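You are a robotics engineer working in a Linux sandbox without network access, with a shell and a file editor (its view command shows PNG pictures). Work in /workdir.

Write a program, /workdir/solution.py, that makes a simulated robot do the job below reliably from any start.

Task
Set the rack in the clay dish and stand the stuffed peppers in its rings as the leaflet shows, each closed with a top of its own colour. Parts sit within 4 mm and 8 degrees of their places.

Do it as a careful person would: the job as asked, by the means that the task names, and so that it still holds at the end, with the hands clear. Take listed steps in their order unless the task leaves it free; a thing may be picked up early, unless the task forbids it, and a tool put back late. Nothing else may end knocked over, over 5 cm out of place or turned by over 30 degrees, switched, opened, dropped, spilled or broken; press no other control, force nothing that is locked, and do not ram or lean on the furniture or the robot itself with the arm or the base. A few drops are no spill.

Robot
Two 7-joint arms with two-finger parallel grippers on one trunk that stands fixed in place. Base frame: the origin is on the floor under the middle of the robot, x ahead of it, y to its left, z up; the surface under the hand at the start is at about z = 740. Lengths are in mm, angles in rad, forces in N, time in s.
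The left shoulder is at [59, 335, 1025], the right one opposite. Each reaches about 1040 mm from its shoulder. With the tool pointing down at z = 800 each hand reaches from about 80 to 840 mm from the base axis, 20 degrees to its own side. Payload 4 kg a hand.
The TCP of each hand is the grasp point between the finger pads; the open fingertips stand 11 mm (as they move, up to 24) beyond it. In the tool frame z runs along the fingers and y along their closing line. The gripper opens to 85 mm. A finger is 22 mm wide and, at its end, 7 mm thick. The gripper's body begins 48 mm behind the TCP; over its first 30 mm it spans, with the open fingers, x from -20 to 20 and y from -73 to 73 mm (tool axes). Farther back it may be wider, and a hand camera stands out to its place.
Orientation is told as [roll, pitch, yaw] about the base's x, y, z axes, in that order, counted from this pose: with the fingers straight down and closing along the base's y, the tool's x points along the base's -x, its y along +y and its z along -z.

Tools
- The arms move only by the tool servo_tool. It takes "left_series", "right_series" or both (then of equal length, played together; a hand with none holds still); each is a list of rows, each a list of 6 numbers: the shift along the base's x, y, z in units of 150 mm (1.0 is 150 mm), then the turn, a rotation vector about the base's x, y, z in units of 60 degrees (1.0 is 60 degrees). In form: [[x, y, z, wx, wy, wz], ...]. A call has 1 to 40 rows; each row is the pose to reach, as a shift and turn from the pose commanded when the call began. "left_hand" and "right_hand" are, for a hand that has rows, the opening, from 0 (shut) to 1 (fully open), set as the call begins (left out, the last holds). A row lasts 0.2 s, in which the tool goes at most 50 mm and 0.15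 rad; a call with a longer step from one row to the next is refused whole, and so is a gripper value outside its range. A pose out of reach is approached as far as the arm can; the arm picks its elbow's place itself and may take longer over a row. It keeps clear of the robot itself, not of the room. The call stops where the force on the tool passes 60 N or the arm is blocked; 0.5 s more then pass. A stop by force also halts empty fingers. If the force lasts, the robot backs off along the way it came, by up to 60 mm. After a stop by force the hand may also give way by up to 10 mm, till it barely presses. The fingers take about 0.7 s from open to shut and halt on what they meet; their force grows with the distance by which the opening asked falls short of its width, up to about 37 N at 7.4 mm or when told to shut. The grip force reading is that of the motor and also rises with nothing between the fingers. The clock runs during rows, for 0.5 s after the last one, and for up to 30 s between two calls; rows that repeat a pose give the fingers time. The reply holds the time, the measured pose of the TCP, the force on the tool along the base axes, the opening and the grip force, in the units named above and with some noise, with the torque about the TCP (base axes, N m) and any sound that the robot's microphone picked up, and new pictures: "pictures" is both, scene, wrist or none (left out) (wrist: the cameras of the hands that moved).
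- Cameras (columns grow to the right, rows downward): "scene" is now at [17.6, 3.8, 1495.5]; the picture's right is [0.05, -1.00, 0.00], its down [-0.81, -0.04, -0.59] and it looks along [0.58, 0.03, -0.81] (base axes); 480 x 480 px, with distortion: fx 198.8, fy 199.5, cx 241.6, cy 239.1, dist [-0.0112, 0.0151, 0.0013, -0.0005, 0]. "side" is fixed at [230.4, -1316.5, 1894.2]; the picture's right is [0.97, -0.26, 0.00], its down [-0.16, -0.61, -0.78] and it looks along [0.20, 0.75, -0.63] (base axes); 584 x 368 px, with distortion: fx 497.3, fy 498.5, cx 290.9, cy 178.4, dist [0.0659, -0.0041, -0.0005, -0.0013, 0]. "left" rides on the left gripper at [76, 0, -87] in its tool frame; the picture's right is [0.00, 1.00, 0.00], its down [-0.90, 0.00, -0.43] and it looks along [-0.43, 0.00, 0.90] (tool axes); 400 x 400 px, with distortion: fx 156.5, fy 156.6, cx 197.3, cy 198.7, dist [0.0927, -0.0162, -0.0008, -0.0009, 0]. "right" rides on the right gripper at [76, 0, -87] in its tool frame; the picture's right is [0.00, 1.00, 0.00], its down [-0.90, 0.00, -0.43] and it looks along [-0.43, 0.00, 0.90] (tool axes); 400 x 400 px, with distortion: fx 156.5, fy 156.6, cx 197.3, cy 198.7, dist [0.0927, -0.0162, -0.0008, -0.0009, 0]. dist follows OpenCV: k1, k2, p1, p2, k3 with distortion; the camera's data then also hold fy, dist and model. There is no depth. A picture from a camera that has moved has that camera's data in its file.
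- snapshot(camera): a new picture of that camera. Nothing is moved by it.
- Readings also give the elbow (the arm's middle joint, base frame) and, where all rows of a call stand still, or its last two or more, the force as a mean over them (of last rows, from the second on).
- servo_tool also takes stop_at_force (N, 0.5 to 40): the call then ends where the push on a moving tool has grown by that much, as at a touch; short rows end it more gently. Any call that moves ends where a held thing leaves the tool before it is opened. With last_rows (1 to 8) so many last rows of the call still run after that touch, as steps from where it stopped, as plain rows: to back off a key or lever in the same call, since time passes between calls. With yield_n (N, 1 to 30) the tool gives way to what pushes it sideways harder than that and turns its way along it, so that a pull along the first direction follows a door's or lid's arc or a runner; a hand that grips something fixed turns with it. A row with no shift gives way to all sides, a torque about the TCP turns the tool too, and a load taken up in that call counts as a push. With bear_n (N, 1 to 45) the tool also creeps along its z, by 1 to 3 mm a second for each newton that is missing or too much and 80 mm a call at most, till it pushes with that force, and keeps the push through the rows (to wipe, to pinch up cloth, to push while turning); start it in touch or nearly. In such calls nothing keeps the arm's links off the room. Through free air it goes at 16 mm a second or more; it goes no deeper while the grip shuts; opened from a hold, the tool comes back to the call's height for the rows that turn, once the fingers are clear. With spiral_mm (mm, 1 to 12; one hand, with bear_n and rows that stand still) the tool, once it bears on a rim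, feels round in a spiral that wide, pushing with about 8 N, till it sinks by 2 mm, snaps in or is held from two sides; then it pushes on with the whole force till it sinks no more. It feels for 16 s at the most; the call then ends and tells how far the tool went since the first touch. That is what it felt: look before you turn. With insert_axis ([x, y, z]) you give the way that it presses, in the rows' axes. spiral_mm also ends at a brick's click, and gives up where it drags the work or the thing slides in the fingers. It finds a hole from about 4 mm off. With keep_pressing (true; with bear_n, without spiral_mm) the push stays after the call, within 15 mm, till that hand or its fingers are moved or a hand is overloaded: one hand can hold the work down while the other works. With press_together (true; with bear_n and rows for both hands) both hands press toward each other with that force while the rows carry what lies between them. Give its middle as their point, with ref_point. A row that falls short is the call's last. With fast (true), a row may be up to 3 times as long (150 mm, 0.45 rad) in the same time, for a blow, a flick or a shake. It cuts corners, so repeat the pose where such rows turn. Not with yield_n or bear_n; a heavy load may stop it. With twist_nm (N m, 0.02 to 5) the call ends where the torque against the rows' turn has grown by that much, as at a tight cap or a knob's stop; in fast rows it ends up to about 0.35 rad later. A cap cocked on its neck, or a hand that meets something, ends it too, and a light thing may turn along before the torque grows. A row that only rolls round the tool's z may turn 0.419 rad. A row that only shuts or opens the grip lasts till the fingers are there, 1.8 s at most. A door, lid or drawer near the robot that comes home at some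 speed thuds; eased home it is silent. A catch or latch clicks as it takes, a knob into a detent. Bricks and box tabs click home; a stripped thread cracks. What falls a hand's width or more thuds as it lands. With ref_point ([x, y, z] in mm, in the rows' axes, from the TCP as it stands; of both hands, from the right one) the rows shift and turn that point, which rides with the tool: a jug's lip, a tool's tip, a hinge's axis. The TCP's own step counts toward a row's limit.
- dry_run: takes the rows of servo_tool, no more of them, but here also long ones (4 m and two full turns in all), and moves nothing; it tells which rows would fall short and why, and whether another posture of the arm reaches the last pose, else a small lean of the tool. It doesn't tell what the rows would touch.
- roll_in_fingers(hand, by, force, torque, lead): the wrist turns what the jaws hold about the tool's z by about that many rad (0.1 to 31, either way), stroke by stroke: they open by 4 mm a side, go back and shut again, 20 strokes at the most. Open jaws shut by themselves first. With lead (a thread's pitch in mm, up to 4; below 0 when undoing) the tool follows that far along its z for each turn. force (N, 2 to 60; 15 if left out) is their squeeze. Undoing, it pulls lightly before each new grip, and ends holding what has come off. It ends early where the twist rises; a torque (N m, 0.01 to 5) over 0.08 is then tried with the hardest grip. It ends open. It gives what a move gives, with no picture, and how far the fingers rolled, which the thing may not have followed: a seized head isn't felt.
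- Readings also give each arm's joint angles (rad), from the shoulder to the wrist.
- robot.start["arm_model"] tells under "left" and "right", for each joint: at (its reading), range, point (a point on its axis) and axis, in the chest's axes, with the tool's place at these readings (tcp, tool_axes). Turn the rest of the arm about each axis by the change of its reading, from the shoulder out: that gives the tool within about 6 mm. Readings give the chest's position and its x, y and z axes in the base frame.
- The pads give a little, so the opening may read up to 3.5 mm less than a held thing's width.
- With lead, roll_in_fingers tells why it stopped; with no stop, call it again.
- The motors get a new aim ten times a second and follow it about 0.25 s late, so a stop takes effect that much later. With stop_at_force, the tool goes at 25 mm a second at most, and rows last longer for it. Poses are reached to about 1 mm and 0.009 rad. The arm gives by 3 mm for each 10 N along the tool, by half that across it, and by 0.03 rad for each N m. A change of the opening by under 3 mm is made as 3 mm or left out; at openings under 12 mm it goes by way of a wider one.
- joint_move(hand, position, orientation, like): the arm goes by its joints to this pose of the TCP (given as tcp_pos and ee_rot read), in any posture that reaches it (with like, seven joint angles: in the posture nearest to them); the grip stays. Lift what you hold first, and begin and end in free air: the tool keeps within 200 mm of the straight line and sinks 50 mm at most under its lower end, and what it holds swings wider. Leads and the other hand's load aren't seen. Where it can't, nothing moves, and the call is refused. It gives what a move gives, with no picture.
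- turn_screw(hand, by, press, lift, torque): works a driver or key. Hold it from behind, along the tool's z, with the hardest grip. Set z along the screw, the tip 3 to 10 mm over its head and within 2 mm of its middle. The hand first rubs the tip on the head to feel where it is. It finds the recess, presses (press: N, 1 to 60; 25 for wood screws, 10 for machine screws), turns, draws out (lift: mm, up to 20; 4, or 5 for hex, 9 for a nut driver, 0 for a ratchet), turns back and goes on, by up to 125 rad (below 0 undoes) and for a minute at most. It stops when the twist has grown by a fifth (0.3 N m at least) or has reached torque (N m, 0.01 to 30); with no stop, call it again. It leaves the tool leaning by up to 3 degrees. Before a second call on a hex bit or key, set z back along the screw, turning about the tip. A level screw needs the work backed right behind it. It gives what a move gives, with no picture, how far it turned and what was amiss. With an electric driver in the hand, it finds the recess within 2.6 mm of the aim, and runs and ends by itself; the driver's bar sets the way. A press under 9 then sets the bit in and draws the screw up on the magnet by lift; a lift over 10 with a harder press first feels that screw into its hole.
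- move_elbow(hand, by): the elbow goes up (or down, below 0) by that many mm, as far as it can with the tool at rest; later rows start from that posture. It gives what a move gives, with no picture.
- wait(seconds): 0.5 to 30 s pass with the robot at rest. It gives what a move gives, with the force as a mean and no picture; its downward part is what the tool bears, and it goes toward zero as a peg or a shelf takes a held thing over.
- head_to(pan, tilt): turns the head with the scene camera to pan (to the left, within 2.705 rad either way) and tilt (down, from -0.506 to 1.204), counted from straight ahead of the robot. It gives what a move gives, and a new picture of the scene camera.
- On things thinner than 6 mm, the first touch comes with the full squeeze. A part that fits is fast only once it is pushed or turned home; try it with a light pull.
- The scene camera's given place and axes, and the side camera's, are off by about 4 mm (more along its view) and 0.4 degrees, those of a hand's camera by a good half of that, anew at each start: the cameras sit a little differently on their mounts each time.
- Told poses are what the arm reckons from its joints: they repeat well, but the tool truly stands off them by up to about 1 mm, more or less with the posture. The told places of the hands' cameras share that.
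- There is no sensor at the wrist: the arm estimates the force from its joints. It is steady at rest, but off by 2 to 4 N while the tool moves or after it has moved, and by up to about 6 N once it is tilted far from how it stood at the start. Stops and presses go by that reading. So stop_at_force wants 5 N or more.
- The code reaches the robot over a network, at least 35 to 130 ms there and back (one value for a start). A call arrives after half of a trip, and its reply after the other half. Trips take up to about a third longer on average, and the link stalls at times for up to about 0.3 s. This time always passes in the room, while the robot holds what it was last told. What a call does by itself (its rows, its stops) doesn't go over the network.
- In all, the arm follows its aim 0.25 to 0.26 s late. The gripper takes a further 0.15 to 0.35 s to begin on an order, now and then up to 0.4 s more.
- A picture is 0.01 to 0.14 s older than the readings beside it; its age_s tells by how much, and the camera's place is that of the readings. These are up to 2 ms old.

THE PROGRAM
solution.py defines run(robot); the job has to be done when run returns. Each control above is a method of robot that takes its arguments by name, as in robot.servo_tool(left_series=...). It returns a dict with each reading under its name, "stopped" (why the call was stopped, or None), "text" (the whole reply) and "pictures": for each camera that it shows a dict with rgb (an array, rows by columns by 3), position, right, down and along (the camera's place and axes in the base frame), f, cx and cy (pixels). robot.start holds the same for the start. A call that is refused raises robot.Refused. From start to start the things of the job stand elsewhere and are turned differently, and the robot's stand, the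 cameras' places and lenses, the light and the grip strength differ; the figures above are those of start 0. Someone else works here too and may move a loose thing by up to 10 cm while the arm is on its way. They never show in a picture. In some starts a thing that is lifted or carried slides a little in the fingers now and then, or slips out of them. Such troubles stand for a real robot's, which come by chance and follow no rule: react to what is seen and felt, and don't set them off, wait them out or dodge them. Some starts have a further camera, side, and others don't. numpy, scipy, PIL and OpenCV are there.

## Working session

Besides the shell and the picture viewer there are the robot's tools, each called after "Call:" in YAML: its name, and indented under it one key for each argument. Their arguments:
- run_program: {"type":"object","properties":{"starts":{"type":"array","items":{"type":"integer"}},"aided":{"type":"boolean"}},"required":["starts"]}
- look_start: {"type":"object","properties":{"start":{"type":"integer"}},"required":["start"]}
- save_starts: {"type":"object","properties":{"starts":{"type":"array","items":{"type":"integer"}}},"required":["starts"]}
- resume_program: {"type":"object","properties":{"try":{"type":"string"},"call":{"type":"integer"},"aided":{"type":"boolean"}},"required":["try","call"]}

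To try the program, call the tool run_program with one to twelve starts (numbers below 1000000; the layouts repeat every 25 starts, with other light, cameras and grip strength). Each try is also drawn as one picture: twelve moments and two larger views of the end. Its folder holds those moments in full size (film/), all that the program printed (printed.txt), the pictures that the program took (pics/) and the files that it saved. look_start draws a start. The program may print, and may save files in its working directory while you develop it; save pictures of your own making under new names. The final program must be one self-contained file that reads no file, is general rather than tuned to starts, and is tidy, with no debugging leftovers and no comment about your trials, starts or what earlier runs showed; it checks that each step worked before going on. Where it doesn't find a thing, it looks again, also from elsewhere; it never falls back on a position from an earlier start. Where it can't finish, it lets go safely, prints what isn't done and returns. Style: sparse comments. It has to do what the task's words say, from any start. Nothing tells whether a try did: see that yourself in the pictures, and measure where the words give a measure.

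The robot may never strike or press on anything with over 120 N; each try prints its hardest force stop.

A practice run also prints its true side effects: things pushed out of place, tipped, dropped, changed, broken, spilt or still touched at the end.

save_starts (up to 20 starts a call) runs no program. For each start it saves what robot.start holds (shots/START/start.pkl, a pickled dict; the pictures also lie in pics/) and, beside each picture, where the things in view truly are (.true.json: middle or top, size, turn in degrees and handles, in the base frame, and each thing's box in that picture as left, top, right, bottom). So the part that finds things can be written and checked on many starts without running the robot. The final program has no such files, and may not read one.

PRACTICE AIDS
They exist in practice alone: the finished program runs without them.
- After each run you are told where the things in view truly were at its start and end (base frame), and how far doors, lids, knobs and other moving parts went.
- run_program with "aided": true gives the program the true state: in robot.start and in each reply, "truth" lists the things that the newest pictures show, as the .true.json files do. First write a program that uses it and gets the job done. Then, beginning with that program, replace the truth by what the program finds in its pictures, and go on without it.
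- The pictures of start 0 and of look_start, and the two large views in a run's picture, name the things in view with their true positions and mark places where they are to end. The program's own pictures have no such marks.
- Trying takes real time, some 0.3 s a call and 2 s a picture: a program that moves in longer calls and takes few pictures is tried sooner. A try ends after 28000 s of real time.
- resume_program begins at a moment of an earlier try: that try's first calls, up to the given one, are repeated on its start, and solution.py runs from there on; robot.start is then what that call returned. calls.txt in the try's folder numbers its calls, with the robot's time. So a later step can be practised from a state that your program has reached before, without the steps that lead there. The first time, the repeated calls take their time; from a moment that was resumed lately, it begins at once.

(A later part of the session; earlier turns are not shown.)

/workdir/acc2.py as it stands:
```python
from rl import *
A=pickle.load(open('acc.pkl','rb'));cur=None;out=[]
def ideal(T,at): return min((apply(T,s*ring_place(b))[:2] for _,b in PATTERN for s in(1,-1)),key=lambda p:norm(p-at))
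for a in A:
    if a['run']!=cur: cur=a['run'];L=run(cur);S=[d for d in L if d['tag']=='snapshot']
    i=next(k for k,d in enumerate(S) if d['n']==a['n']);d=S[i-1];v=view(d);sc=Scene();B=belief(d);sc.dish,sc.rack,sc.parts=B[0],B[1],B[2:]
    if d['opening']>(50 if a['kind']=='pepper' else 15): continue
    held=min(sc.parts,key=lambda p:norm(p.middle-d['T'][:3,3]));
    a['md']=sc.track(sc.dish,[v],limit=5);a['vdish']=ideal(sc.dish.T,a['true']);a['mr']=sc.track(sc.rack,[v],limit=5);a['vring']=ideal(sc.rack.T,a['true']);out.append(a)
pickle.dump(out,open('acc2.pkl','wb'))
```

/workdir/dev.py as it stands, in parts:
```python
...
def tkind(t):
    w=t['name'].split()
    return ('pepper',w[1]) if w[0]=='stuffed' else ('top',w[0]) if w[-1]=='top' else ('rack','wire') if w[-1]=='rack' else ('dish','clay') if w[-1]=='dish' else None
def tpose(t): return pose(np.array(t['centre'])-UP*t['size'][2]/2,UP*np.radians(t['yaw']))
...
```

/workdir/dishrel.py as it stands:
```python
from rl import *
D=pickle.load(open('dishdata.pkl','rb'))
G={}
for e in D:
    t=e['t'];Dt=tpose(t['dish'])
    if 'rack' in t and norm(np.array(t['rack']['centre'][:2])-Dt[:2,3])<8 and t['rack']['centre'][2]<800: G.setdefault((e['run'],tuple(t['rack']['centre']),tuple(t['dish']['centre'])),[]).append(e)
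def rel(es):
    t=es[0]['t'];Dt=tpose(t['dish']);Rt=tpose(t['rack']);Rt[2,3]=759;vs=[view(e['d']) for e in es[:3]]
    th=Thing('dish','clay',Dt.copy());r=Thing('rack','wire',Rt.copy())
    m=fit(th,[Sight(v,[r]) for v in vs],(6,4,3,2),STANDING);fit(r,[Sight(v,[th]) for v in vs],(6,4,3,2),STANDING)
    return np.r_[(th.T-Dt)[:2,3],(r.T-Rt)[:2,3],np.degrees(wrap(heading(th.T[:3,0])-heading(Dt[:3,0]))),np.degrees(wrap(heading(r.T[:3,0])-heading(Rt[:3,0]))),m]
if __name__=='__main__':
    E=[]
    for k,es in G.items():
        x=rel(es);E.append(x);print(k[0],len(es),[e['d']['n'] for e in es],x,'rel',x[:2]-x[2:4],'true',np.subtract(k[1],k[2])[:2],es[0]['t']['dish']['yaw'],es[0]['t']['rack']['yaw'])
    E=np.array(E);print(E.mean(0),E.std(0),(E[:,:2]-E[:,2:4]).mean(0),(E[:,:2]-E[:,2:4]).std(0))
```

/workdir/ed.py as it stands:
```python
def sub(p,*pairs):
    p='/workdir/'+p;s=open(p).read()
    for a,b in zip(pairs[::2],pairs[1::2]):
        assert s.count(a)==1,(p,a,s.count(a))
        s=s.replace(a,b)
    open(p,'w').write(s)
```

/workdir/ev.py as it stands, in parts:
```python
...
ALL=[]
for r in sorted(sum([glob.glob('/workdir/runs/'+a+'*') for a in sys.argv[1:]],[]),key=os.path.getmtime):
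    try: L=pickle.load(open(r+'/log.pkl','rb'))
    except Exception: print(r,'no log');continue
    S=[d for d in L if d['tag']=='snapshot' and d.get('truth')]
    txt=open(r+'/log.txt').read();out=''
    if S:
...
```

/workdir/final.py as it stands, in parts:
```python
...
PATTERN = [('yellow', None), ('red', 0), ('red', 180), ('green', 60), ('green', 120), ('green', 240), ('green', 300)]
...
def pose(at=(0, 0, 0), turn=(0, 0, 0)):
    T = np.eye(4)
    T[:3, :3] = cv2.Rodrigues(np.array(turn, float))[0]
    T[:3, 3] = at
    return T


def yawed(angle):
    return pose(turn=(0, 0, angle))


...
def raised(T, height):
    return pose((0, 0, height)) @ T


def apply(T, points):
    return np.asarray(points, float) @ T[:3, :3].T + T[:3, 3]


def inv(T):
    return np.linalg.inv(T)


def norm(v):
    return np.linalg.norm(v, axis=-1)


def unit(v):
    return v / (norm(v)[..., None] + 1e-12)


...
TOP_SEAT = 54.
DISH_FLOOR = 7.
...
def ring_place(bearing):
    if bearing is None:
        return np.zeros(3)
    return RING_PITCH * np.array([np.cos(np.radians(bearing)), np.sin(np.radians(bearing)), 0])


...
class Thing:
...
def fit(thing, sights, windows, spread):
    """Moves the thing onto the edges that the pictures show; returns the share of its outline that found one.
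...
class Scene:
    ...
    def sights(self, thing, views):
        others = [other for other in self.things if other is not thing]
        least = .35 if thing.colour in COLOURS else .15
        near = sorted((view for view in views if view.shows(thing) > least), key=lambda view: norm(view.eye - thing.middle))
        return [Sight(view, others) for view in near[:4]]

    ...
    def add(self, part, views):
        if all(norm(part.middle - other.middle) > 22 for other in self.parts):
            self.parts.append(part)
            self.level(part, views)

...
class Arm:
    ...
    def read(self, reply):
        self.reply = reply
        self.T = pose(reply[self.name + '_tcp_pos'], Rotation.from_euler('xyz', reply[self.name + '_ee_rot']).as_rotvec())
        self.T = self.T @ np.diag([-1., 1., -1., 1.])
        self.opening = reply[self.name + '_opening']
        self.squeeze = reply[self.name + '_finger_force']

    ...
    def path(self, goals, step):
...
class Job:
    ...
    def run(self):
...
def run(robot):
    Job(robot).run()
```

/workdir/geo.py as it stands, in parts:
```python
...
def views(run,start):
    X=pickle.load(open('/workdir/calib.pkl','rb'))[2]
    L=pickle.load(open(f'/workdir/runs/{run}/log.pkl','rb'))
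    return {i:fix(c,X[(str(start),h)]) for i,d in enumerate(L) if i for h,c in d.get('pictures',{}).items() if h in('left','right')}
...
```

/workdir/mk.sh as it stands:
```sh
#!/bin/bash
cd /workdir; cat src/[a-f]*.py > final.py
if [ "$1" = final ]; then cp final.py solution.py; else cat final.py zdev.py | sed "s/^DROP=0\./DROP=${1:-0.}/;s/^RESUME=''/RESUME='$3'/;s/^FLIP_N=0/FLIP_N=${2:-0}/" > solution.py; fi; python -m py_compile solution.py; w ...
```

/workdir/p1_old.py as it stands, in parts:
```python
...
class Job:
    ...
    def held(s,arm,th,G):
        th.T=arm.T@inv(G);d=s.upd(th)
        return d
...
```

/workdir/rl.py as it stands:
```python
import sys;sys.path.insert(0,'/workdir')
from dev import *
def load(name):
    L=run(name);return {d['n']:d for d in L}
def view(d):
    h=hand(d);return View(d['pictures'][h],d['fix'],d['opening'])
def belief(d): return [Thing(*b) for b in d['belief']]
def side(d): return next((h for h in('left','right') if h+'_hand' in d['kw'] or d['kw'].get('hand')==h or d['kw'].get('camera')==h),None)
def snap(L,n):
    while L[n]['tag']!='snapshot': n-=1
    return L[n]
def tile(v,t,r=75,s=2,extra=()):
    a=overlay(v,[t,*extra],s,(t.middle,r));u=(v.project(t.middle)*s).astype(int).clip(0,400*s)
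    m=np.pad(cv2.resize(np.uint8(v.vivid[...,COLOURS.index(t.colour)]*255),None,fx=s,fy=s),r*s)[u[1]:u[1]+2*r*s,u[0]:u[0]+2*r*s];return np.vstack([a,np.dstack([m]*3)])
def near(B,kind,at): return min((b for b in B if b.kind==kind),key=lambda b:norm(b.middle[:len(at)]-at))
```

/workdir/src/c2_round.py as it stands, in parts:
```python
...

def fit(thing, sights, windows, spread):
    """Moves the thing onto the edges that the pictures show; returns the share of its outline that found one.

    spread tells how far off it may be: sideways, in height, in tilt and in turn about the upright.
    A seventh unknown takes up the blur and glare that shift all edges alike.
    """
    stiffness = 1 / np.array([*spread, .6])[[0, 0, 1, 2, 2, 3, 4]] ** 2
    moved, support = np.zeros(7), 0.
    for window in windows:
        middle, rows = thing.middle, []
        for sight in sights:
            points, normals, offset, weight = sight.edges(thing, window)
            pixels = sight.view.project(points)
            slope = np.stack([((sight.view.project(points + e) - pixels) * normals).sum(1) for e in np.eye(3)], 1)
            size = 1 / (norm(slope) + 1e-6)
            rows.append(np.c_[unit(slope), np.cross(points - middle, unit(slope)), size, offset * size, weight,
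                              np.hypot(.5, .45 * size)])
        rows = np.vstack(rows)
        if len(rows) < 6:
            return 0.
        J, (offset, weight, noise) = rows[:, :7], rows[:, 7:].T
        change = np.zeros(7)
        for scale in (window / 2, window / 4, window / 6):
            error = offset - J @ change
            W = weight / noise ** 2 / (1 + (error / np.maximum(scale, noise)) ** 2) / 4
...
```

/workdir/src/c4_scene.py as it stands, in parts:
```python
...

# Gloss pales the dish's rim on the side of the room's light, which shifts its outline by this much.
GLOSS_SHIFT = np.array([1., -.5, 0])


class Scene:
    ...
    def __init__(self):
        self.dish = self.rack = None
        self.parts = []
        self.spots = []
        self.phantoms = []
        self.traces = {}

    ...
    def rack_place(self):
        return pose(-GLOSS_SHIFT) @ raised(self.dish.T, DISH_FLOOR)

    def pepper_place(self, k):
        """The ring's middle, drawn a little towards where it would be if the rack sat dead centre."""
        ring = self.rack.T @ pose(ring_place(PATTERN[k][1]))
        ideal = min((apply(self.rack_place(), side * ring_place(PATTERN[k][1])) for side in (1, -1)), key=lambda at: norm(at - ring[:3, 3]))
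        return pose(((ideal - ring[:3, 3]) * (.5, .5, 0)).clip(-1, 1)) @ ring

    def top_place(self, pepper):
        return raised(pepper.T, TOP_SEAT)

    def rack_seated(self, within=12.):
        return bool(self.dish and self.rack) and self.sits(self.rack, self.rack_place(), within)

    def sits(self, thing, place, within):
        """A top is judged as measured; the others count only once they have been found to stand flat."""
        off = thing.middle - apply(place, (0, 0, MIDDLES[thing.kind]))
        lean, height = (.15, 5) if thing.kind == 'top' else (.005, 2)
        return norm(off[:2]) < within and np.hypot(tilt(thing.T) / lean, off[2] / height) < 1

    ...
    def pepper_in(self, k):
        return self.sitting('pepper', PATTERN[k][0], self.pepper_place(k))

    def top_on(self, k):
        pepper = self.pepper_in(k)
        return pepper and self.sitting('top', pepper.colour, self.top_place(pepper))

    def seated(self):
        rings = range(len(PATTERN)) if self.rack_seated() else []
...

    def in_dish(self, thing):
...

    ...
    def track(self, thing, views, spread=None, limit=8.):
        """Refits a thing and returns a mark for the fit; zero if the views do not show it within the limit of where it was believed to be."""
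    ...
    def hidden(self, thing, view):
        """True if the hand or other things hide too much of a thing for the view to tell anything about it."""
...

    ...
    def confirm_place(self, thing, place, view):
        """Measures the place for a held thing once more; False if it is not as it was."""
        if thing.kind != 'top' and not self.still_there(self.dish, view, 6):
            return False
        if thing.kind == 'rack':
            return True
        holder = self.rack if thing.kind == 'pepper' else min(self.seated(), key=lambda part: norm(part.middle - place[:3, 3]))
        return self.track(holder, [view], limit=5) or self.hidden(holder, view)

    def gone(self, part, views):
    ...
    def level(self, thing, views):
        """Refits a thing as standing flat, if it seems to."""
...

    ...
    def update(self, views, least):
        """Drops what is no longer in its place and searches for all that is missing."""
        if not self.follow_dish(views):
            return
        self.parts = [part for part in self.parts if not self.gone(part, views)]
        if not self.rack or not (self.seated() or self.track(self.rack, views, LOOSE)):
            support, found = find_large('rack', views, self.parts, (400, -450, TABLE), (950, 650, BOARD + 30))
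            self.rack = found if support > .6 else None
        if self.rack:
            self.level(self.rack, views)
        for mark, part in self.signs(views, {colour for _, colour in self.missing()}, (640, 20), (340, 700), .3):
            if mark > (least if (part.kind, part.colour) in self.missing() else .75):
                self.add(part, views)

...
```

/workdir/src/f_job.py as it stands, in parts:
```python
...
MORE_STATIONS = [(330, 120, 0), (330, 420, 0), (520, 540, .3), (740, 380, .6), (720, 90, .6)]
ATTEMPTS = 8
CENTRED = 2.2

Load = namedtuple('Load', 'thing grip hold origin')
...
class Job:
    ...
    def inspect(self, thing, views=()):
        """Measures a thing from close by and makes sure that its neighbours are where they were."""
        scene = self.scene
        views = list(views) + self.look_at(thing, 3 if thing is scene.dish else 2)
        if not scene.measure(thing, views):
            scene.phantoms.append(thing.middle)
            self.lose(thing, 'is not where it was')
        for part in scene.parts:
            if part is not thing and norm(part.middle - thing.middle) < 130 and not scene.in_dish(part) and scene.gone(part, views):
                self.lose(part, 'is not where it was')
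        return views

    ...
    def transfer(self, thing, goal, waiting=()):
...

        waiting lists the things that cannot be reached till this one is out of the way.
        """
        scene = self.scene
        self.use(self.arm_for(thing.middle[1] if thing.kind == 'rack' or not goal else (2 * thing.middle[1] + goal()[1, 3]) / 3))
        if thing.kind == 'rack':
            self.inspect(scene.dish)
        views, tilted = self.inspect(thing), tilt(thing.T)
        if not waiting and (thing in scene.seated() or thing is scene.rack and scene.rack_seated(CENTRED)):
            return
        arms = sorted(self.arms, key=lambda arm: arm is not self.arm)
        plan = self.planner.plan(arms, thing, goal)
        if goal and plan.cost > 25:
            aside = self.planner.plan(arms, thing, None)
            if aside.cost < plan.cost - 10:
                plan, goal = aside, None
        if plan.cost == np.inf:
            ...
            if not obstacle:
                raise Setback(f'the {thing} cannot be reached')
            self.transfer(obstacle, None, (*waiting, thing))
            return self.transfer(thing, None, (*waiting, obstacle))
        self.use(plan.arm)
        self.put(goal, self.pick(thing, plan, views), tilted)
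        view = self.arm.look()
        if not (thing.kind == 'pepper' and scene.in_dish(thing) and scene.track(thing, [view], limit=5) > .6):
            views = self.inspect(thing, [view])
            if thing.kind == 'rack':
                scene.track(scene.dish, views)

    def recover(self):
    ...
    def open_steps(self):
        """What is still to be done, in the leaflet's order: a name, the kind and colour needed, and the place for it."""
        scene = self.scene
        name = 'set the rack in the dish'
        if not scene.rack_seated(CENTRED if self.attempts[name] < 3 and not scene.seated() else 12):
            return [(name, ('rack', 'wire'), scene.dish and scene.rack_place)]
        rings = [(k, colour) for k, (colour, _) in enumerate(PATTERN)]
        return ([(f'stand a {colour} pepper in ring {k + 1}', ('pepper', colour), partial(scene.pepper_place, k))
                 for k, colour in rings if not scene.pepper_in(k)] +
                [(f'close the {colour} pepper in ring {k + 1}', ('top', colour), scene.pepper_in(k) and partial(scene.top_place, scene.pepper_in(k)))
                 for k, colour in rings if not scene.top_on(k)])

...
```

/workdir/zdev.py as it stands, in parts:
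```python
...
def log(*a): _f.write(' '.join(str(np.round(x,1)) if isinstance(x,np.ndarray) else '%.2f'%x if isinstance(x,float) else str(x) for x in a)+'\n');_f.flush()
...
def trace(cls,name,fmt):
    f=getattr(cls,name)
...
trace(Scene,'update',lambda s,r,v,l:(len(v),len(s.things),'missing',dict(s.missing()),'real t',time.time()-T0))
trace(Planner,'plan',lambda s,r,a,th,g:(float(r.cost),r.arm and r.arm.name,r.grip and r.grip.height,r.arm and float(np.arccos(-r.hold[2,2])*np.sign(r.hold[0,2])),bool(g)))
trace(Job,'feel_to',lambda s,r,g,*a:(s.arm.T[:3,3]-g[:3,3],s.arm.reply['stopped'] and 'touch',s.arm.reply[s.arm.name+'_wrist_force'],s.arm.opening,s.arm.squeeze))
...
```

```bash
cd /workdir && cp -r src src_bak2 && python - <<'E'
from ed import sub
sub('src/c4_scene.py',
"GLOSS_SHIFT = np.array([1., -.5, 0])","GLOSS_SHIFT = np.array([.75, -.95, 0])",
"""        self.dish = self.rack = None
        self.parts = []
""","""        self.dish = self.rack = None
        self.centring = np.eye(4)
        self.parts = []
""",
'''    def pepper_place(self, k):
        """The ring's middle, drawn a little towards where it would be if the rack sat dead centre."""
        ring = self.rack.T @ pose(ring_place(PATTERN[k][1]))
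        ideal = min((apply(self.rack_place(), side * ring_place(PATTERN[k][1])) for side in (1, -1)), key=lambda at: norm(at - ring[:3, 3]))
        return pose(((ideal - ring[:3, 3]) * (.5, .5, 0)).clip(-1, 1)) @ ring

    def top_place(self, pepper):
        return raised(pepper.T, TOP_SEAT)

    def rack_seated(self, within=12.):
        return bool(self.dish and self.rack) and self.sits(self.rack, self.rack_place(), within)
''','''    def gauge(self):
        """Notes how the rack would have to move to sit dead centre; rack and dish must be measured from the same views."""
        offset = inv(self.rack.T) @ self.rack_place()
        self.centring = offset @ yawed(np.pi * (offset[0, 0] < 0))

    def evened(self, T, k, limit):
        """The pose drawn a little towards where ring k would be if the rack sat dead centre."""
        off = (apply(self.rack.T @ self.centring, ring_place(PATTERN[k][1])) - T[:3, 3]) * (.5, .5, 0)
        return pose(unit(off) * min(norm(off), limit)) @ T

    def pepper_place(self, k):
        return self.evened(self.rack.T @ pose(ring_place(PATTERN[k][1])), k, .7)

    def top_place(self, k, pepper):
        return raised(self.evened(pepper.T, k, 1.2), TOP_SEAT)

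    def rack_seated(self):
        return bool(self.dish and self.rack) and self.sits(self.rack, self.rack_place(), 12)

    def rack_centred(self):
        return self.rack_seated() and norm(self.centring[:2, 3]) < CENTRED
''',
"self.top_place(pepper))","self.top_place(k, pepper))",
"""        holder = self.rack if thing.kind == 'pepper' else min(self.seated(), key=lambda part: norm(part.middle - place[:3, 3]))
        return self.track(holder, [view], limit=5) or self.hidden(holder, view)
""","""        found = self.track(self.rack, [view], limit=5)
        if thing.kind == 'pepper':
            return found or self.hidden(self.rack, view)
        pepper = min(self.seated(), key=lambda part: norm(part.middle - place[:3, 3]))
        return self.track(pepper, [view], limit=5) or self.hidden(pepper, view)
""",
"""            self.level(self.rack, views)
        for mark""","""            self.level(self.rack, views)
            self.gauge()
        for mark""",
"GLOSS_SHIFT = np.array([.75, -.95, 0])\n","GLOSS_SHIFT = np.array([.75, -.95, 0])\n\n# A rack farther off the middle of the dish than this is set in again.\nCENTRED = 1.6\n")
sub('src/f_job.py',"ATTEMPTS = 8\nCENTRED = 2.2\n","ATTEMPTS = 8\n",
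"""        for part in scene.parts:
            if part is not thing and norm(part.middle - thing.middle) < 130""","""        if thing is scene.rack and scene.in_dish(thing):
            scene.track(scene.dish, views)
            scene.gauge()
        for part in scene.parts:
            if part is not thing and norm(part.middle - thing.middle) < 130""",
"scene.rack_seated(CENTRED)):","scene.rack_centred()):",
"""            views = self.inspect(thing, [view])
            if thing.kind == 'rack':
                scene.track(scene.dish, views)
""","""            self.inspect(thing, [view])
""",
"if not scene.rack_seated(CENTRED if self.attempts[name] < 3 and not scene.seated() else 12):",
"if not (scene.rack_seated() if self.attempts[name] > 2 or scene.seated() else scene.rack_centred()):",
"partial(scene.top_place, scene.pepper_in(k)))","partial(scene.top_place, k, scene.pepper_in(k)))")
sub('zdev.py',"trace(Planner,'plan'","trace(Scene,'gauge',lambda s,r:(s.centring[:2,3],))\ntrace(Planner,'plan'")
E
./mk.sh 0.
```

```text
1613 solution.py
```

Call:
run_program:
  starts: [102,104]
  aided: true

```text
start 102: the program ran to its end; ended at 752 s after 495 calls; force stops 0; side effects: none; picture: runs/025_start102/film.png
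truly, at the start (base frame, mm): clay dish middle [650.0, 75.0, 772.0], turned -90.0 degrees; pepper rack middle [733.0, 363.0, 790.0], turned -90.0 degrees; stuffed yellow pepper middle [643.0, -210.0, 782.0], turned -90.0 degrees; yellow pepper top middle [557.0, 266.0, 769.0], turned 81.0 degrees; stuffed red pepper middle [654.0, -96.0, 782.0], turned -94.0 degrees; red pepper top middle [597.0, -380.0, 757.0], turned 96.0 degrees; stuffed red pepper middle [769.0, -332.0, 782.0], turned -1.0 degrees; red pepper top middle [502.0, 348.0, 762.0], turned 68.0 degrees; stuffed green pepper middle [725.0, -125.0, 782.0], turned 21.0 degrees; green pepper top middle [502.0, -278.0, 760.0], turned -46.0 degrees; stuffed green pepper middle [685.0, -329.0, 782.0], turned -170.0 degrees; green pepper top middle [475.0, -188.0, 757.0], turned -21.0 degrees; stuffed green pepper middle [705.0, -239.0, 782.0], turned 1.0 degrees; green pepper top middle [505.0, 471.0, 763.0], turned 87.0 degrees; stuffed green pepper middle [831.0, -217.0, 782.0], turned -16.0 degrees; green pepper top middle [792.0, -80.0, 769.0], turned -7.0 degrees
truly, at the end (base frame, mm): clay dish middle [650.0, 75.0, 772.0], turned -90.0 degrees; pepper rack middle [650.0, 76.0, 797.0], turned -90.0 degrees; stuffed yellow pepper middle [650.0, 74.0, 789.0], turned -115.0 degrees; yellow pepper top middle [650.0, 74.0, 830.0], turned 143.0 degrees; stuffed red pepper middle [651.0, 145.0, 789.0], turned -113.0 degrees; red pepper top middle [651.0, 7.0, 830.0], turned 172.0 degrees; stuffed red pepper middle [650.0, 8.0, 789.0], turned 85.0 degrees; red pepper top middle [649.0, 143.0, 830.0], turned -46.0 degrees; stuffed green pepper middle [591.0, 111.0, 789.0], turned 31.0 degrees; green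 pepper top middle [707.0, 41.0, 830.0], turned 72.0 degrees; stuffed green pepper middle [708.0, 111.0, 789.0], turned -98.0 degrees; green pepper top middle [590.0, 43.0, 830.0], turned -95.0 degrees; stuffed green pepper middle [591.0, 43.0, 789.0], turned 20.0 degrees; green pepper top middle [709.0, 112.0, 830.0], turned 162.0 degrees; stuffed green pepper middle [709.0, 42.0, 789.0], turned -16.0 degrees; green pepper top middle [591.0, 111.0, 830.0], turned 73.0 degrees

start 104: the program ran to its end; ended at 787 s after 530 calls; force stops 0; side effects: none; picture: runs/025_start104/film.png
truly, at the start (base frame, mm): clay dish middle [651.0, 60.0, 772.0], turned -174.0 degrees; pepper rack middle [733.0, 313.0, 790.0], turned -90.0 degrees; stuffed yellow pepper middle [643.0, -260.0, 782.0], turned -90.0 degrees; yellow pepper top middle [471.0, 164.0, 757.0], turned 2.0 degrees; stuffed red pepper middle [643.0, -175.0, 782.0], turned -53.0 degrees; red pepper top middle [498.0, -392.0, 760.0], turned 69.0 degrees; stuffed red pepper middle [685.0, -358.0, 782.0], turned -143.0 degrees; red pepper top middle [553.0, 366.0, 769.0], turned -27.0 degrees; stuffed green pepper middle [725.0, -175.0, 782.0], turned 21.0 degrees; green pepper top middle [531.0, -182.0, 769.0], turned 96.0 degrees; stuffed green pepper middle [807.0, -381.0, 782.0], turned -126.0 degrees; green pepper top middle [468.0, -311.0, 757.0], turned -147.0 degrees; stuffed green pepper middle [725.0, -260.0, 782.0], turned 95.0 degrees; green pepper top middle [475.0, 261.0, 757.0], turned -51.0 degrees; stuffed green pepper middle [827.0, -291.0, 782.0], turned 168.0 degrees; green pepper top middle [807.0, -175.0, 769.0], turned -132.0 degrees
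truly, at the end (base frame, mm): clay dish middle [651.0, 60.0, 772.0], turned -174.0 degrees; pepper rack middle [652.0, 63.0, 797.0], turned -174.0 degrees; stuffed yellow pepper middle [651.0, 62.0, 789.0], turned 20.0 degrees; yellow pepper top middle [652.0, 62.0, 830.0], turned 90.0 degrees; stuffed red pepper middle [719.0, 68.0, 789.0], turned -129.0 degrees; red pepper top middle [585.0, 54.0, 830.0], turned -122.0 degrees; stuffed red pepper middle [585.0, 54.0, 789.0], turned -115.0 degrees; red pepper top middle [719.0, 68.0, 830.0], turned -126.0 degrees; stuffed green pepper middle [680.0, 124.0, 789.0], turned 64.0 degrees; green pepper top middle [612.0, 119.0, 830.0], turned 104.0 degrees; stuffed green pepper middle [692.0, 8.0, 789.0], turned -65.0 degrees; green pepper top middle [691.0, 7.0, 830.0], turned 136.0 degrees; stuffed green pepper middle [612.0, 118.0, 789.0], turned 158.0 degrees; green pepper top middle [680.0, 125.0, 830.0], turned -157.0 degrees; stuffed green pepper middle [624.0, 1.0, 789.0], turned -140.0 degrees; green pepper top middle [624.0, 0.0, 830.0], turned -105.0 degrees
Looking again: the yellow pepper has moved.
```

```bash
cd /workdir && python ev.py 025 && cat > hist.py <<'E'
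from rl import *
import re
for name in [os.path.basename(r) for a in sys.argv[1:] for r in sorted(glob.glob('/workdir/runs/'+a+'*'))]:
    L=pickle.load(open('runs/'+name+'/log.pkl','rb'));last=None;s=''
    for d in L:
        if d['tag']!='snapshot': continue
        t={tkind(x)[0]:x for x in d['truth'] if tkind(x) and tkind(x)[0] in('dish','rack')}
        if len(t)<2 or t['rack']['centre'][2]>800 or norm(np.subtract(t['rack']['centre'],t['dish']['centre'])[:2])>9: continue
        k=(tuple(t['dish']['centre'][:2]),tuple(t['rack']['centre'][:2]))
        if k!=last: s+=f" | {d['n']}: {np.int32(k[1])-np.int32(k[0])}"
        last=k
    txt=open('runs/'+name+'/log.txt').read()
    print(name,s,'  gauge',re.findall(r'\[(\d+)\] gauge (.*)',txt)[1:])
E
python hist.py 025; sed -n '/=== wire/,/=== red pepper/p' runs/025_start104/log.txt | head -70 | cut -c1-170
```

```text
025_start102 rack [0.  1.  6.5] max p-dish 2.2 p-rack 2.0 t-p 2.8 t-dish 2.8 tilt 0.0 z 830.0-830.0 end real 577.93 []
025_start104 rack [1.  3.  6.5] max p-dish 3.6 p-rack 2.4 t-p 1.4 t-dish 3.9 tilt 0.0 z 830.0-830.0 end real 615.15 ['57']
mean [ 0.43  1.71 -0.07 -0.29 -0.21 -0.21  0.21  1.5 ] sd [0.77 1.06 0.65 1.13 0.94 0.86 1.06 1.29]
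025_start102  | 43: [ 0 -1] | 97: [0 1]   gauge [('47', '[0.5 0.4]'), ('494', '[-1.6 -0.7]')]
025_start104  | 41: [0 0] | 166: [0 1] | 192: [1 1] | 217: [1 2] | 267: [1 3]   gauge [('45', '[-0.4 -0.2]'), ('79', '[-0.3 -0. ]'), ('529', '[-1.7 -2.3]')]
[15] === wire rack goal t 27.50
[21] track 0.96 3 0.96 0.82 clay dish at [652.  59. 772.] tilt 0 err [ 0.9 -0.7  0. ] true tilt 0
[21] measure True clay dish at [652.  59. 772.] tilt 0 err [ 0.9 -0.7  0. ] true tilt 0
[25] track 0.95 2 0.95 0.82 wire rack at [734. 313. 790.] tilt 0 err [1.  0.3 0.4] true tilt 0
[25] track 0.96 2 0.96 0.82 wire rack at [734. 314. 790.] tilt 0 err [0.9 0.6 0.5] true tilt 0
[25] measure True wire rack at [734. 314. 790.] tilt 0 err [0.9 0.6 0.5] true tilt 0
[25] plan 0.33 left 24.00 0.00 True
[28] track 0.93 1 0.93 0.82 wire rack at [733. 313. 790.] tilt 0 err [ 0.2 -0.1 -0.2] true tilt 0
[28] track 0.94 3 0.94 0.82 wire rack at [734. 313. 790.] tilt 0 err [0.7 0.5 0.5] true tilt 0
[29] feel_to [0.1 0.  0.1] None [-0.1, -0.6, 1.1] 50.30 0.10
[30] track 0.90 1 0.90 0.82 wire rack at [733. 312. 790.] tilt 0 err [ 0.4 -0.5 -0. ] true tilt 0
[33] track 0.84 1 0.84 0.82 wire rack at [734. 313. 843.] tilt 0 err [0.9 0.1 0.2] true tilt 0
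[35] track 0.86 1 0.86 0.82 wire rack at [651.  61. 890.] tilt 0 err [ 0.2 -0.5  0.2] true tilt 0
[35] track 0.83 1 0.83 0.82 clay dish at [652.  59. 772.] tilt 0 err [ 1.3 -1.3  0. ] true tilt 0
[37] feel_to [-0.1 -0.6 -1. ] None [0.1, 0.7, -1.1] 26.40 42.90
[38] feel_to [ 0.2 -0.3  4.1] touch [-0.3, 0.1, 0.6] 26.40 42.50
[45] track 0.96 3 0.96 0.82 wire rack at [652.  60. 797.] tilt 0 err [ 0.6 -0.1  0. ] true tilt 0
[45] track 0.96 3 0.96 0.82 wire rack at [652.  60. 797.] tilt 0 err [ 0.6 -0.2  0.5] true tilt 0
[45] measure True wire rack at [652.  60. 797.] tilt 0 err [ 0.6 -0.2  0.5] true tilt 0
[45] track 0.92 3 0.92 0.82 clay dish at [652.  59. 772.] tilt 0 err [ 1.  -1.3 -0. ] true tilt 0
[45] gauge [-0.4 -0.2]
[45] === yellow pepper goal t 88.50
[54] track 0.86 2 0.82 0.88 yellow pepper at [ 642. -261.  783.] tilt 2 err [-0.9 -0.9  1.2] true tilt 0
[54] track 0.83 2 0.79 0.85 yellow pepper at [ 643. -262.  782.] tilt 0 err [-0.2 -1.7  0. ] true tilt 0
[54] measure True yellow pepper at [ 643. -262.  782.] tilt 0 err [-0.2 -1.7  0. ] true tilt 0
[54] plan 0.46 right 47 0.32 True
[57] track FAIL 1 0.00 0.00 yellow pepper at [ 643. -262.  782.] tilt 0 err [89.8 40.3  0. ] true tilt 0
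[57] !!! SETBACK the yellow pepper has moved
[79] track 0.95 10 0.95 0.00 clay dish at [652.  60. 772.] tilt 0 err [ 0.7 -0.4  0. ] true tilt 0
[79] track 0.95 10 0.95 0.00 wire rack at [651.  61. 798.] tilt 0 err [0.2 0.6 1.1] true tilt 0
[79] track 0.95 10 0.95 0.00 wire rack at [651.  61. 798.] tilt 0 err [0.2 0.6 0.5] true tilt 0
[79] gauge [-0.3 -0. ]
[79] signs 10 0.80 yellow pepper at [ 552. -302.  776.] tilt 3 err [-1.2  0.1 -6. ] true tilt 0; 0.09 yellow top at [950.  47. 791.] tilt 42 err [ 478.9 -116.7   33.9] tr
[79] track 0.77 10 0.66 0.83 yellow pepper at [ 552. -302.  782.] tilt 0 err [-0.7  0.2 -0. ] true tilt 0
[79] update 10 16 missing {} real t 104.32
[79] === yellow pepper goal t 138.90
[88] track 0.85 2 0.81 0.87 yellow pepper at [ 553. -303.  783.] tilt 2 err [-0.3 -0.9  1.2] true tilt 0
[88] track 0.82 2 0.78 0.85 yellow pepper at [ 553. -304.  782.] tilt 0 err [ 0.3 -1.8  0. ] true tilt 0
[88] measure True yellow pepper at [ 553. -304.  782.] tilt 0 err [ 0.3 -1.8  0. ] true tilt 0
[88] plan 0.72 right 47 0.32 True
[91] track 0.81 1 0.97 0.70 yellow pepper at [ 553. -303.  782.] tilt 1 err [-0.1 -1.1 -0.4] true tilt 0
[91] track 0.84 3 0.85 0.84 yellow pepper at [ 553. -304.  782.] tilt 0 err [ 0.2 -1.6  0. ] true tilt 0
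[92] feel_to [-1.1 -0.6  0.2] None [-0.6, -0.3, 1.9] 66.50 0.10
[93] track 0.81 1 0.87 0.78 yellow pepper at [ 553. -303.  782.] tilt 1 err [-0.3 -0.9  0.4] true tilt 0
[96] track 0.78 1 0.81 0.75 yellow pepper at [ 551. -303.  854.] tilt 1 err [-1.4  0.5 -1.4] true tilt 1
[99] track 0.71 1 0.76 0.68 yellow pepper at [590.  16. 882.] tilt 2 err [ 0.2 -0.5 -0.9] true tilt 0
[99] track 0.65 1 0.59 0.69 yellow pepper at [593.  20. 884.] tilt 13 err [2.7 2.7 1.4] true tilt 0
[99] track 0.54 1 0.61 0.49 yellow pepper at [586.  14. 882.] tilt 13 err [-4.3 -3.  -1.4] true tilt 0
[99] track 0.45 1 0.45 0.46 yellow pepper at [595.  22. 887.] tilt 28 err [4.7 4.8 4.5] true tilt 0
[99] track 0.46 1 0.48 0.45 yellow pepper at [582.  11. 882.] tilt 27 err [-8.5 -6.5 -1.2] true tilt 0
[99] track FAIL 1 0.09 0.30 yellow pepper at [602.  25. 888.] tilt 46 err [11.8  8.3  5.2] true tilt 0
[99] track FAIL 1 0.36 0.27 yellow pepper at [581.  10. 888.] tilt 45 err [-8.9 -7.   5.2] true tilt 0
[99] track 0.99 1 0.99 0.27 clay dish at [651.  61. 772.] tilt 0 err [0.2 1.  0. ] true tilt 0
[99] track 0.96 1 0.96 0.27 wire rack at [651.  61. 798.] tilt 0 err [-0.2  1.2  0.5] true tilt 0
[102] feel_to [-0.3 -0.9  0.2] None [-0.5, 0.4, -0.5] 46.40 12.30
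[103] feel_to [ 0.1 -0.3  3.6] touch [-0.4, 1.1, 1.0] 46.40 12.30
[106] track 0.60 1 0.69 0.53 yellow pepper at [650.  61. 789.] tilt 0 err [-0.9 -1.   0. ] true tilt 0
[113] track 0.75 3 0.76 0.74 yellow pepper at [651.  62. 791.] tilt 3 err [-0.1  0.4  1.7] true tilt 0
[113] track 0.71 3 0.70 0.72 yellow pepper at [650.  62. 789.] tilt 0 err [-0.8 -0.1  0. ] true tilt 0
[113] measure True yellow pepper at [650.  62. 789.] tilt 0 err [-0.8 -0.1  0. ] true tilt 0
[113] === red pepper goal t 190.40
```

```bash
cd /workdir && cat > seq.py <<'E'
from rl import *
L=run(sys.argv[1]);a,b=int(sys.argv[2]),int(sys.argv[3]);arm=sys.argv[4]
for d in L:
    if a<=d['n']<=b:
        if d['tag']=='snapshot':
            T=[t for t in d['truth'] if tkind(t)];D=[t for t in T if tkind(t)[0]=='dish'];c=np.array(D[0]['centre']) if D else np.zeros(3)
            print(d['n'],'snap',[(''.join(w[0] for w in tkind(t)),*np.int32(t['centre']-c*(1,1,0)).tolist(),int(t['tilt'])) for t in T if norm((t['centre']-c)[:2])<130 and tkind(t)[0]!='dish'])
        else: print(d['n'],d['tag'][:5],d['kw'],np.round(d[arm+'_tcp_pos'],1),d[arm+'_wrist_force'],d[arm+'_opening'],d['stopped'] and 'stop')
E
mv seq.py sq.py; python sq.py 025_start104 157 167 right | cut -c1-220; python sq.py 025_start104 183 193 right | cut -c1-220;  python sq.py 025_start104 208 218 right | cut -c1-220; python sq.py 025_start104 258 268 right | cut -c1-250
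```

```text
157 servo {} [ 683.3 -358.7  907.2] [-0.2, -0.1, 0.0] 46.1 None
158 servo {} [513.5  26.3 908.5] [0.2, -1.6, 0.5] 46.1 None
159 snap [('rw', 0, 0, 797, 0), ('py', 0, 2, 789, 0), ('pr', 68, 8, 789, 0)]
160 servo {} [583.8  54.3 907. ] [0.8, 1.0, -0.5] 46.1 None
161 servo {} [583.6  53.7 856. ] [0.4, -0.1, -0.4] 46.1 None
162 servo {'stop_at_force': 6} [583.4  54.2 826.3] [-0.5, -0.4, 0.9] 46.1 None
163 servo {'stop_at_force': 5} [583.6  54.2 816. ] [-1.7, -1.1, 4.8] 46.4 None
164 servo {'right_hand': 0.6823529411764706} [583.6  54.2 816. ] [-0.4, -0.2, 1.9] 58.8 None
165 servo {} [583.1  53.9 905.4] [-1.7, -0.2, 0.3] 58.5 None
166 snap [('rw', 0, 1, 797, 0), ('py', 0, 2, 789, 0), ('pr', 68, 8, 789, 0), ('pr', -66, -6, 789, 0)]
167 servo {} [663.5 -65.7 879.3] [-0.4, 1.6, 2.3] 58.8 None
183 servo {} [ 721.6 -177.1  905.8] [-0.9, -0.1, -0.6] 46.4 None
184 servo {} [647.6  53.2 909.3] [-0.6, 0.3, 0.0] 46.4 None
185 snap [('rw', 0, 1, 797, 0), ('py', 0, 2, 789, 0), ('pr', 68, 8, 789, 0), ('pr', -66, -6, 789, 0), ('pg', -2, -4, 882, 1)]
186 servo {} [677.8 122.3 905.1] [0.4, 1.4, -0.5] 46.4 None
187 servo {} [678.3 122.1 853.9] [-0.9, -0.5, -0.2] 46.4 None
188 servo {'stop_at_force': 6} [678.  122.4 824.6] [0.2, 0.3, -0.7] 46.4 None
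189 servo {'stop_at_force': 5} [678.5 122.2 815.9] [-1.2, -0.4, 0.1] 46.4 stop
190 servo {'right_hand': 0.6823529411764706} [678.5 122.2 815.9] [-1.1, -0.1, -0.3] 57.6 None
191 servo {} [677.7 122.2 906. ] [0.1, -1.9, -0.3] 57.6 None
192 snap [('rw', 1, 1, 797, 0), ('py', 0, 2, 789, 0), ('pr', 68, 8, 789, 0), ('pr', -66, -6, 789, 0), ('pg', 28, 64, 789, 0)]
193 servo {} [ 661.4 -152.   880.9] [-0.7, 0.3, 2.6] 57.6 None
208 servo {} [ 722.6 -260.5  906.8] [-1.5, -0.1, -1.2] 46.4 None
209 servo {} [580.1  48.3 910. ] [-0.8, -2.5, -1.7] 46.4 None
210 snap [('rw', 1, 1, 797, 0), ('py', 0, 2, 789, 0), ('pr', 68, 8, 789, 0), ('pr', -66, -6, 789, 0), ('pg', 28, 64, 789, 0), ('pg', -70, -10, 883, 2)]
211 servo {} [612.  117.3 906.2] [-0.3, -0.9, 0.3] 46.4 None
212 servo {} [611.7 118.2 856.5] [0.1, 0.4, -0.5] 46.4 None
213 servo {'stop_at_force': 6} [611.7 118.  826.9] [-0.5, -0.7, -0.8] 46.4 None
214 servo {'stop_at_force': 5} [611.9 118.1 816.3] [-0.1, 0.4, 3.3] 46.4 None
215 servo {'right_hand': 0.6823529411764706} [611.9 118.  816.3] [0.1, 0.2, 1.0] 57.6 None
216 servo {} [611.2 118.  906.9] [-0.6, -0.1, -0.6] 57.6 None
217 snap [('rw', 1, 2, 797, 0), ('py', 0, 2, 789, 0), ('pr', 68, 8, 789, 0), ('pr', -66, -6, 789, 0), ('pg', 28, 64, 789, 0), ('pg', -39, 58, 789, 0)]
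218 servo {} [ 733.5 -159.2  876.5] [-0.4, 1.4, 1.4] 57.6 None
258 servo {} [ 802.6 -381.8  907.9] [0.0, -0.5, -0.1] 46.4 None
259 servo {} [659.5 -60.3 911.3] [-0.6, -0.4, -0.3] 46.4 None
260 snap [('rw', 1, 2, 797, 0), ('py', 0, 2, 789, 0), ('pr', 68, 8, 789, 0), ('pr', -66, -6, 789, 0), ('pg', 28, 64, 789, 0), ('pg', 10, -117, 884, 1), ('pg', -39, 58, 789, 0), ('pg', -27, -59, 789, 0)]
261 servo {} [690.5   6.3 906.5] [-1.5, -0.7, -0.1] 46.4 None
262 servo {} [691.2   5.8 855.1] [0.4, -0.1, -0.1] 46.4 None
263 servo {'stop_at_force': 6} [690.8   6.  826.1] [-1.0, -0.9, -0.2] 46.4 None
264 servo {'stop_at_force': 5} [690.5   6.2 816.2] [-1.2, -0.7, 3.6] 46.4 None
265 servo {'right_hand': 0.6823529411764706} [690.5   6.2 816.1] [-0.1, 0.0, 0.9] 57.6 None
266 servo {} [690.8   6.1 906.6] [1.1, 0.5, 0.0] 57.6 None
267 snap [('rw', 1, 3, 797, 0), ('py', 0, 2, 789, 0), ('pr', 68, 8, 789, 0), ('pr', -66, -6, 789, 0), ('pg', 28, 64, 789, 0), ('pg', 41, -52, 789, 0), ('pg', -39, 58, 789, 0), ('pg', -27, -59, 789, 0)]
268 servo {} [ 399.6 -559.6 1000.1] [1.5, -0.2, 0.3] 57.6 None
```

```bash
cd /workdir && python acc.py 016 017 018 019 024 025 && python - <<'E'
from ed import sub
sub('acc2.py',"held=min(sc.parts,key=lambda p:norm(p.middle-d['T'][:3,3]));","""a['T']=d['T'];a['eye']=v.eye;held=min(sc.parts,key=lambda p:norm(p.middle-d['T'][:3,3]));a['held']=held.T
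    tr=[t for t in d['truth'] if tkind(t) and tkind(t)[0]=='rack'];a['ring']=ideal(tpose(tr[0]),a['true']) if tr else a['ring']
    r=Thing('rack','wire',sc.rack.T);fit(r,sc.sights(sc.rack,[v]),(6,4,3,2),(4,4,1e-4,.1));a['zring']=ideal(r.T,a['true']);a['z']=r.T[2,3]-759
    r=Thing('rack','wire',sc.rack.T);fit(r,sc.sights(sc.rack,[v]),(6,4,3,2),(4,4,.02,.1));a['fring']=ideal(r.T,a['true'])""")
E
python acc2.py && cat > acc3.py <<'E'
import pickle,numpy as np
np.set_printoptions(precision=2,suppress=True)
A=pickle.load(open('acc2.pkl','rb'))
for kind in('pepper','top'):
    X={k:np.array([a[k] for a in A if a['kind']==kind]) for k in A[0]};print(kind,X['z'].mean(),X['z'].std())
    u=X['T'][:,:2,0];u=u/np.linalg.norm(u,axis=1)[:,None];w=np.c_[-u[:,1],u[:,0]];key=np.char.add(X['run'],X['hand'])
    def st(n,v):
        h=np.c_[(v*u).sum(1),(v*w).sum(1)];runs=[r for r in np.unique(key) if (key==r).sum()>2];m=np.array([h[key==r].mean(0) for r in runs]);ww=np.vstack([h[key==r]-h[key==r].mean(0) for r in runs])
        print('  %-16s'%n,'base',v.mean(0),v.std(0),'hand',h.mean(0),h.std(0),'between',m.std(0),'within',ww.std(0),' L',h[X['hand']=='left'].mean(0),'R',h[X['hand']=='right'].mean(0))
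    ex=X['true']-X['aim'];st('exec',ex)
    for k in('vring','zring','fring'): st(k,X[k]-X['ring']);st('exec+'+k,ex+X[k]-X['ring'])
    if kind=='top': st('pep',X['aim']-X['pep']);st('t-p',X['true']-X['pep'])
E
python acc3.py
```

```text
pepper -0.27609080952489895 0.8424150246551985
  exec             base [ 0.35 -0.06] [1.08 1.06] hand [ 0.38 -0.13] [1.08 1.04] between [0.74 0.79] within [0.77 0.7 ]  L [0.29 0.09] R [ 0.41 -0.21]
  vring            base [-0.06  0.5 ] [0.96 1.01] hand [0.16 0.34] [1.02 1.  ] between [0.82 0.79] within [0.63 0.63]  L [-0.05  0.12] R [0.23 0.42]
  exec+vring       base [0.3  0.44] [0.94 0.92] hand [0.54 0.21] [1.01 0.8 ] between [0.58 0.35] within [0.85 0.71]  L [0.24 0.21] R [0.64 0.21]
  zring            base [-0.06  0.46] [0.91 1.01] hand [0.2  0.37] [0.97 0.98] between [0.79 0.78] within [0.61 0.61]  L [0.17 0.11] R [0.22 0.45]
  exec+zring       base [0.3 0.4] [0.93 0.95] hand [0.59 0.23] [0.99 0.8 ] between [0.51 0.35] within [0.85 0.72]  L [0.46 0.2 ] R [0.63 0.24]
  fring            base [-0.04  0.49] [0.94 1.02] hand [0.22 0.37] [1.   0.99] between [0.81 0.78] within [0.64 0.62]  L [0.14 0.09] R [0.25 0.46]
  exec+fring       base [0.31 0.43] [0.96 0.96] hand [0.6  0.23] [1.02 0.81] between [0.54 0.35] within [0.88 0.73]  L [0.43 0.18] R [0.66 0.25]
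top -0.7962893522558678 0.867655510121464
  exec             base [ 0.   -0.38] [0.96 1.04] hand [ 0.08 -0.46] [0.99 0.97] between [0.75 0.65] within [0.67 0.71]  L [ 0.16 -0.44] R [-0.05 -0.49]
  vring            base [0.   0.38] [0.97 1.  ] hand [0.05 0.42] [0.97 0.98] between [0.91 0.76] within [0.47 0.61]  L [-0.04  0.4 ] R [0.21 0.45]
  exec+vring       base [0.01 0.  ] [0.85 1.01] hand [ 0.13 -0.04] [0.99 0.86] between [0.77 0.46] within [0.71 0.72]  L [ 0.12 -0.04] R [ 0.17 -0.04]
  zring            base [0.19 0.35] [0.95 1.03] hand [0.23 0.42] [0.95 0.99] between [0.85 0.76] within [0.53 0.62]  L [0.2  0.42] R [0.3  0.43]
  exec+zring       base [ 0.2  -0.03] [0.87 0.97] hand [ 0.32 -0.03] [0.97 0.83] between [0.73 0.44] within [0.72 0.71]  L [ 0.36 -0.02] R [ 0.25 -0.06]
  fring            base [0.21 0.34] [0.95 1.03] hand [0.24 0.42] [0.96 0.99] between [0.86 0.75] within [0.53 0.63]  L [0.19 0.42] R [0.32 0.41]
  exec+fring       base [ 0.21 -0.03] [0.86 0.97] hand [ 0.32 -0.04] [0.96 0.84] between [0.73 0.44] within [0.71 0.71]  L [ 0.35 -0.01] R [ 0.27 -0.08]
  pep              base [ 0.07 -0.14] [0.85 0.96] hand [-0.11 -0.03] [0.96 0.85] between [0.76 0.6 ] within [0.59 0.6 ]  L [-0.02 -0.03] R [-0.26 -0.04]
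  t-p              base [ 0.07 -0.52] [0.91 0.96] hand [-0.03 -0.49] [0.97 0.92] between [0.57 0.45] within [0.82 0.79]  L [ 0.14 -0.47] R [-0.3  -0.53]
```

```bash
cd /workdir && python - <<'E'
from ed import sub
sub('src/c4_scene.py',
"""# Gloss pales the dish's rim on the side of the room's light, which shifts its outline by this much.
GLOSS_SHIFT = np.array([.75, -.95, 0])

""","",
"        self.centring = np.eye(4)\n","",
"pose(-GLOSS_SHIFT) @ raised(self.dish.T, DISH_FLOOR)","raised(self.dish.T, DISH_FLOOR)",
'''    def gauge(self):
        """Notes how the rack would have to move to sit dead centre; rack and dish must be measured from the same views."""
        offset = inv(self.rack.T) @ self.rack_place()
        self.centring = offset @ yawed(np.pi * (offset[0, 0] < 0))

''','',
"""        off = (apply(self.rack.T @ self.centring, ring_place(PATTERN[k][1])) - T[:3, 3]) * (.5, .5, 0)
""","""        offsets = (apply(self.rack_place(), side * ring_place(PATTERN[k][1])) - T[:3, 3] for side in (1, -1))
        off = min(offsets, key=norm) * (.5, .5, 0)
""","k, .7)","k, .9)","k, 1.2), TOP_SEAT)","k, 1.3), TOP_SEAT)",
"""    def rack_seated(self):
        return bool(self.dish and self.rack) and self.sits(self.rack, self.rack_place(), 12)

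    def rack_centred(self):
        return self.rack_seated() and norm(self.centring[:2, 3]) < CENTRED
""","""    def rack_seated(self, within=12.):
        return bool(self.dish and self.rack) and self.sits(self.rack, self.rack_place(), within)
""",
"""        found = self.track(self.rack, [view], limit=5)
        if thing.kind == 'pepper':
            return found or self.hidden(self.rack, view)
        pepper = min(self.seated(), key=lambda part: norm(part.middle - place[:3, 3]))
        return self.track(pepper, [view], limit=5) or self.hidden(pepper, view)
""","""        holder = self.rack if thing.kind == 'pepper' else min(self.seated(), key=lambda part: norm(part.middle - place[:3, 3]))
        return self.track(holder, [view], limit=5) or self.hidden(holder, view)
""","            self.gauge()\n","",
"\n# A rack farther off the middle of the dish than this is set in again.\nCENTRED = 1.6\n","")
sub('src/f_job.py',"ATTEMPTS = 8\n","ATTEMPTS = 8\n\n# A rack farther off the middle of the dish than this is set in again.\nCENTRED = 1.7\n",
"            scene.gauge()\n","","scene.rack_centred()):\n            return\n","scene.rack_seated(CENTRED)):\n            return\n",
"if not (scene.rack_seated() if self.attempts[name] > 2 or scene.seated() else scene.rack_centred()):",
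"if not scene.rack_seated(CENTRED if self.attempts[name] < 3 and not scene.seated() else 12):")
sub('src/c2_round.py',
"def fit(thing, sights, windows, spread):","""# Gloss pales a thing's colour on the side of the room's light, which shifts its outline by this much.
GLOSS = {'dish': (.75, -.95, 0), 'pepper': (0, -.5, 0)}


def fit(thing, sights, windows, spread):""",
"offset * size, weight,\n                              np.hypot(.5, .45 * size)])","offset * size - unit(slope) @ gloss,\n                              weight, np.hypot(.5, .45 * size)])",
"    moved, support = np.zeros(7), 0.\n","    moved, support, gloss = np.zeros(7), 0., GLOSS.get(thing.kind, (0, 0, 0))\n")
sub('zdev.py',"trace(Scene,'gauge',lambda s,r:(s.centring[:2,3],))\n","")
sub('hist.py',""",'  gauge',re.findall(r'\\[(\\d+)\\] gauge (.*)',txt)[1:]""","")
E
python dishrel.py | tail -1; ./mk.sh 0.22
```

```text
[-0.22  0.5  -0.01  0.41  0.05  0.05  0.89] [0.88 0.79 0.78 0.84 0.22 0.29 0.05] [-0.21  0.09] [0.43 0.48]
1600 solution.py
```

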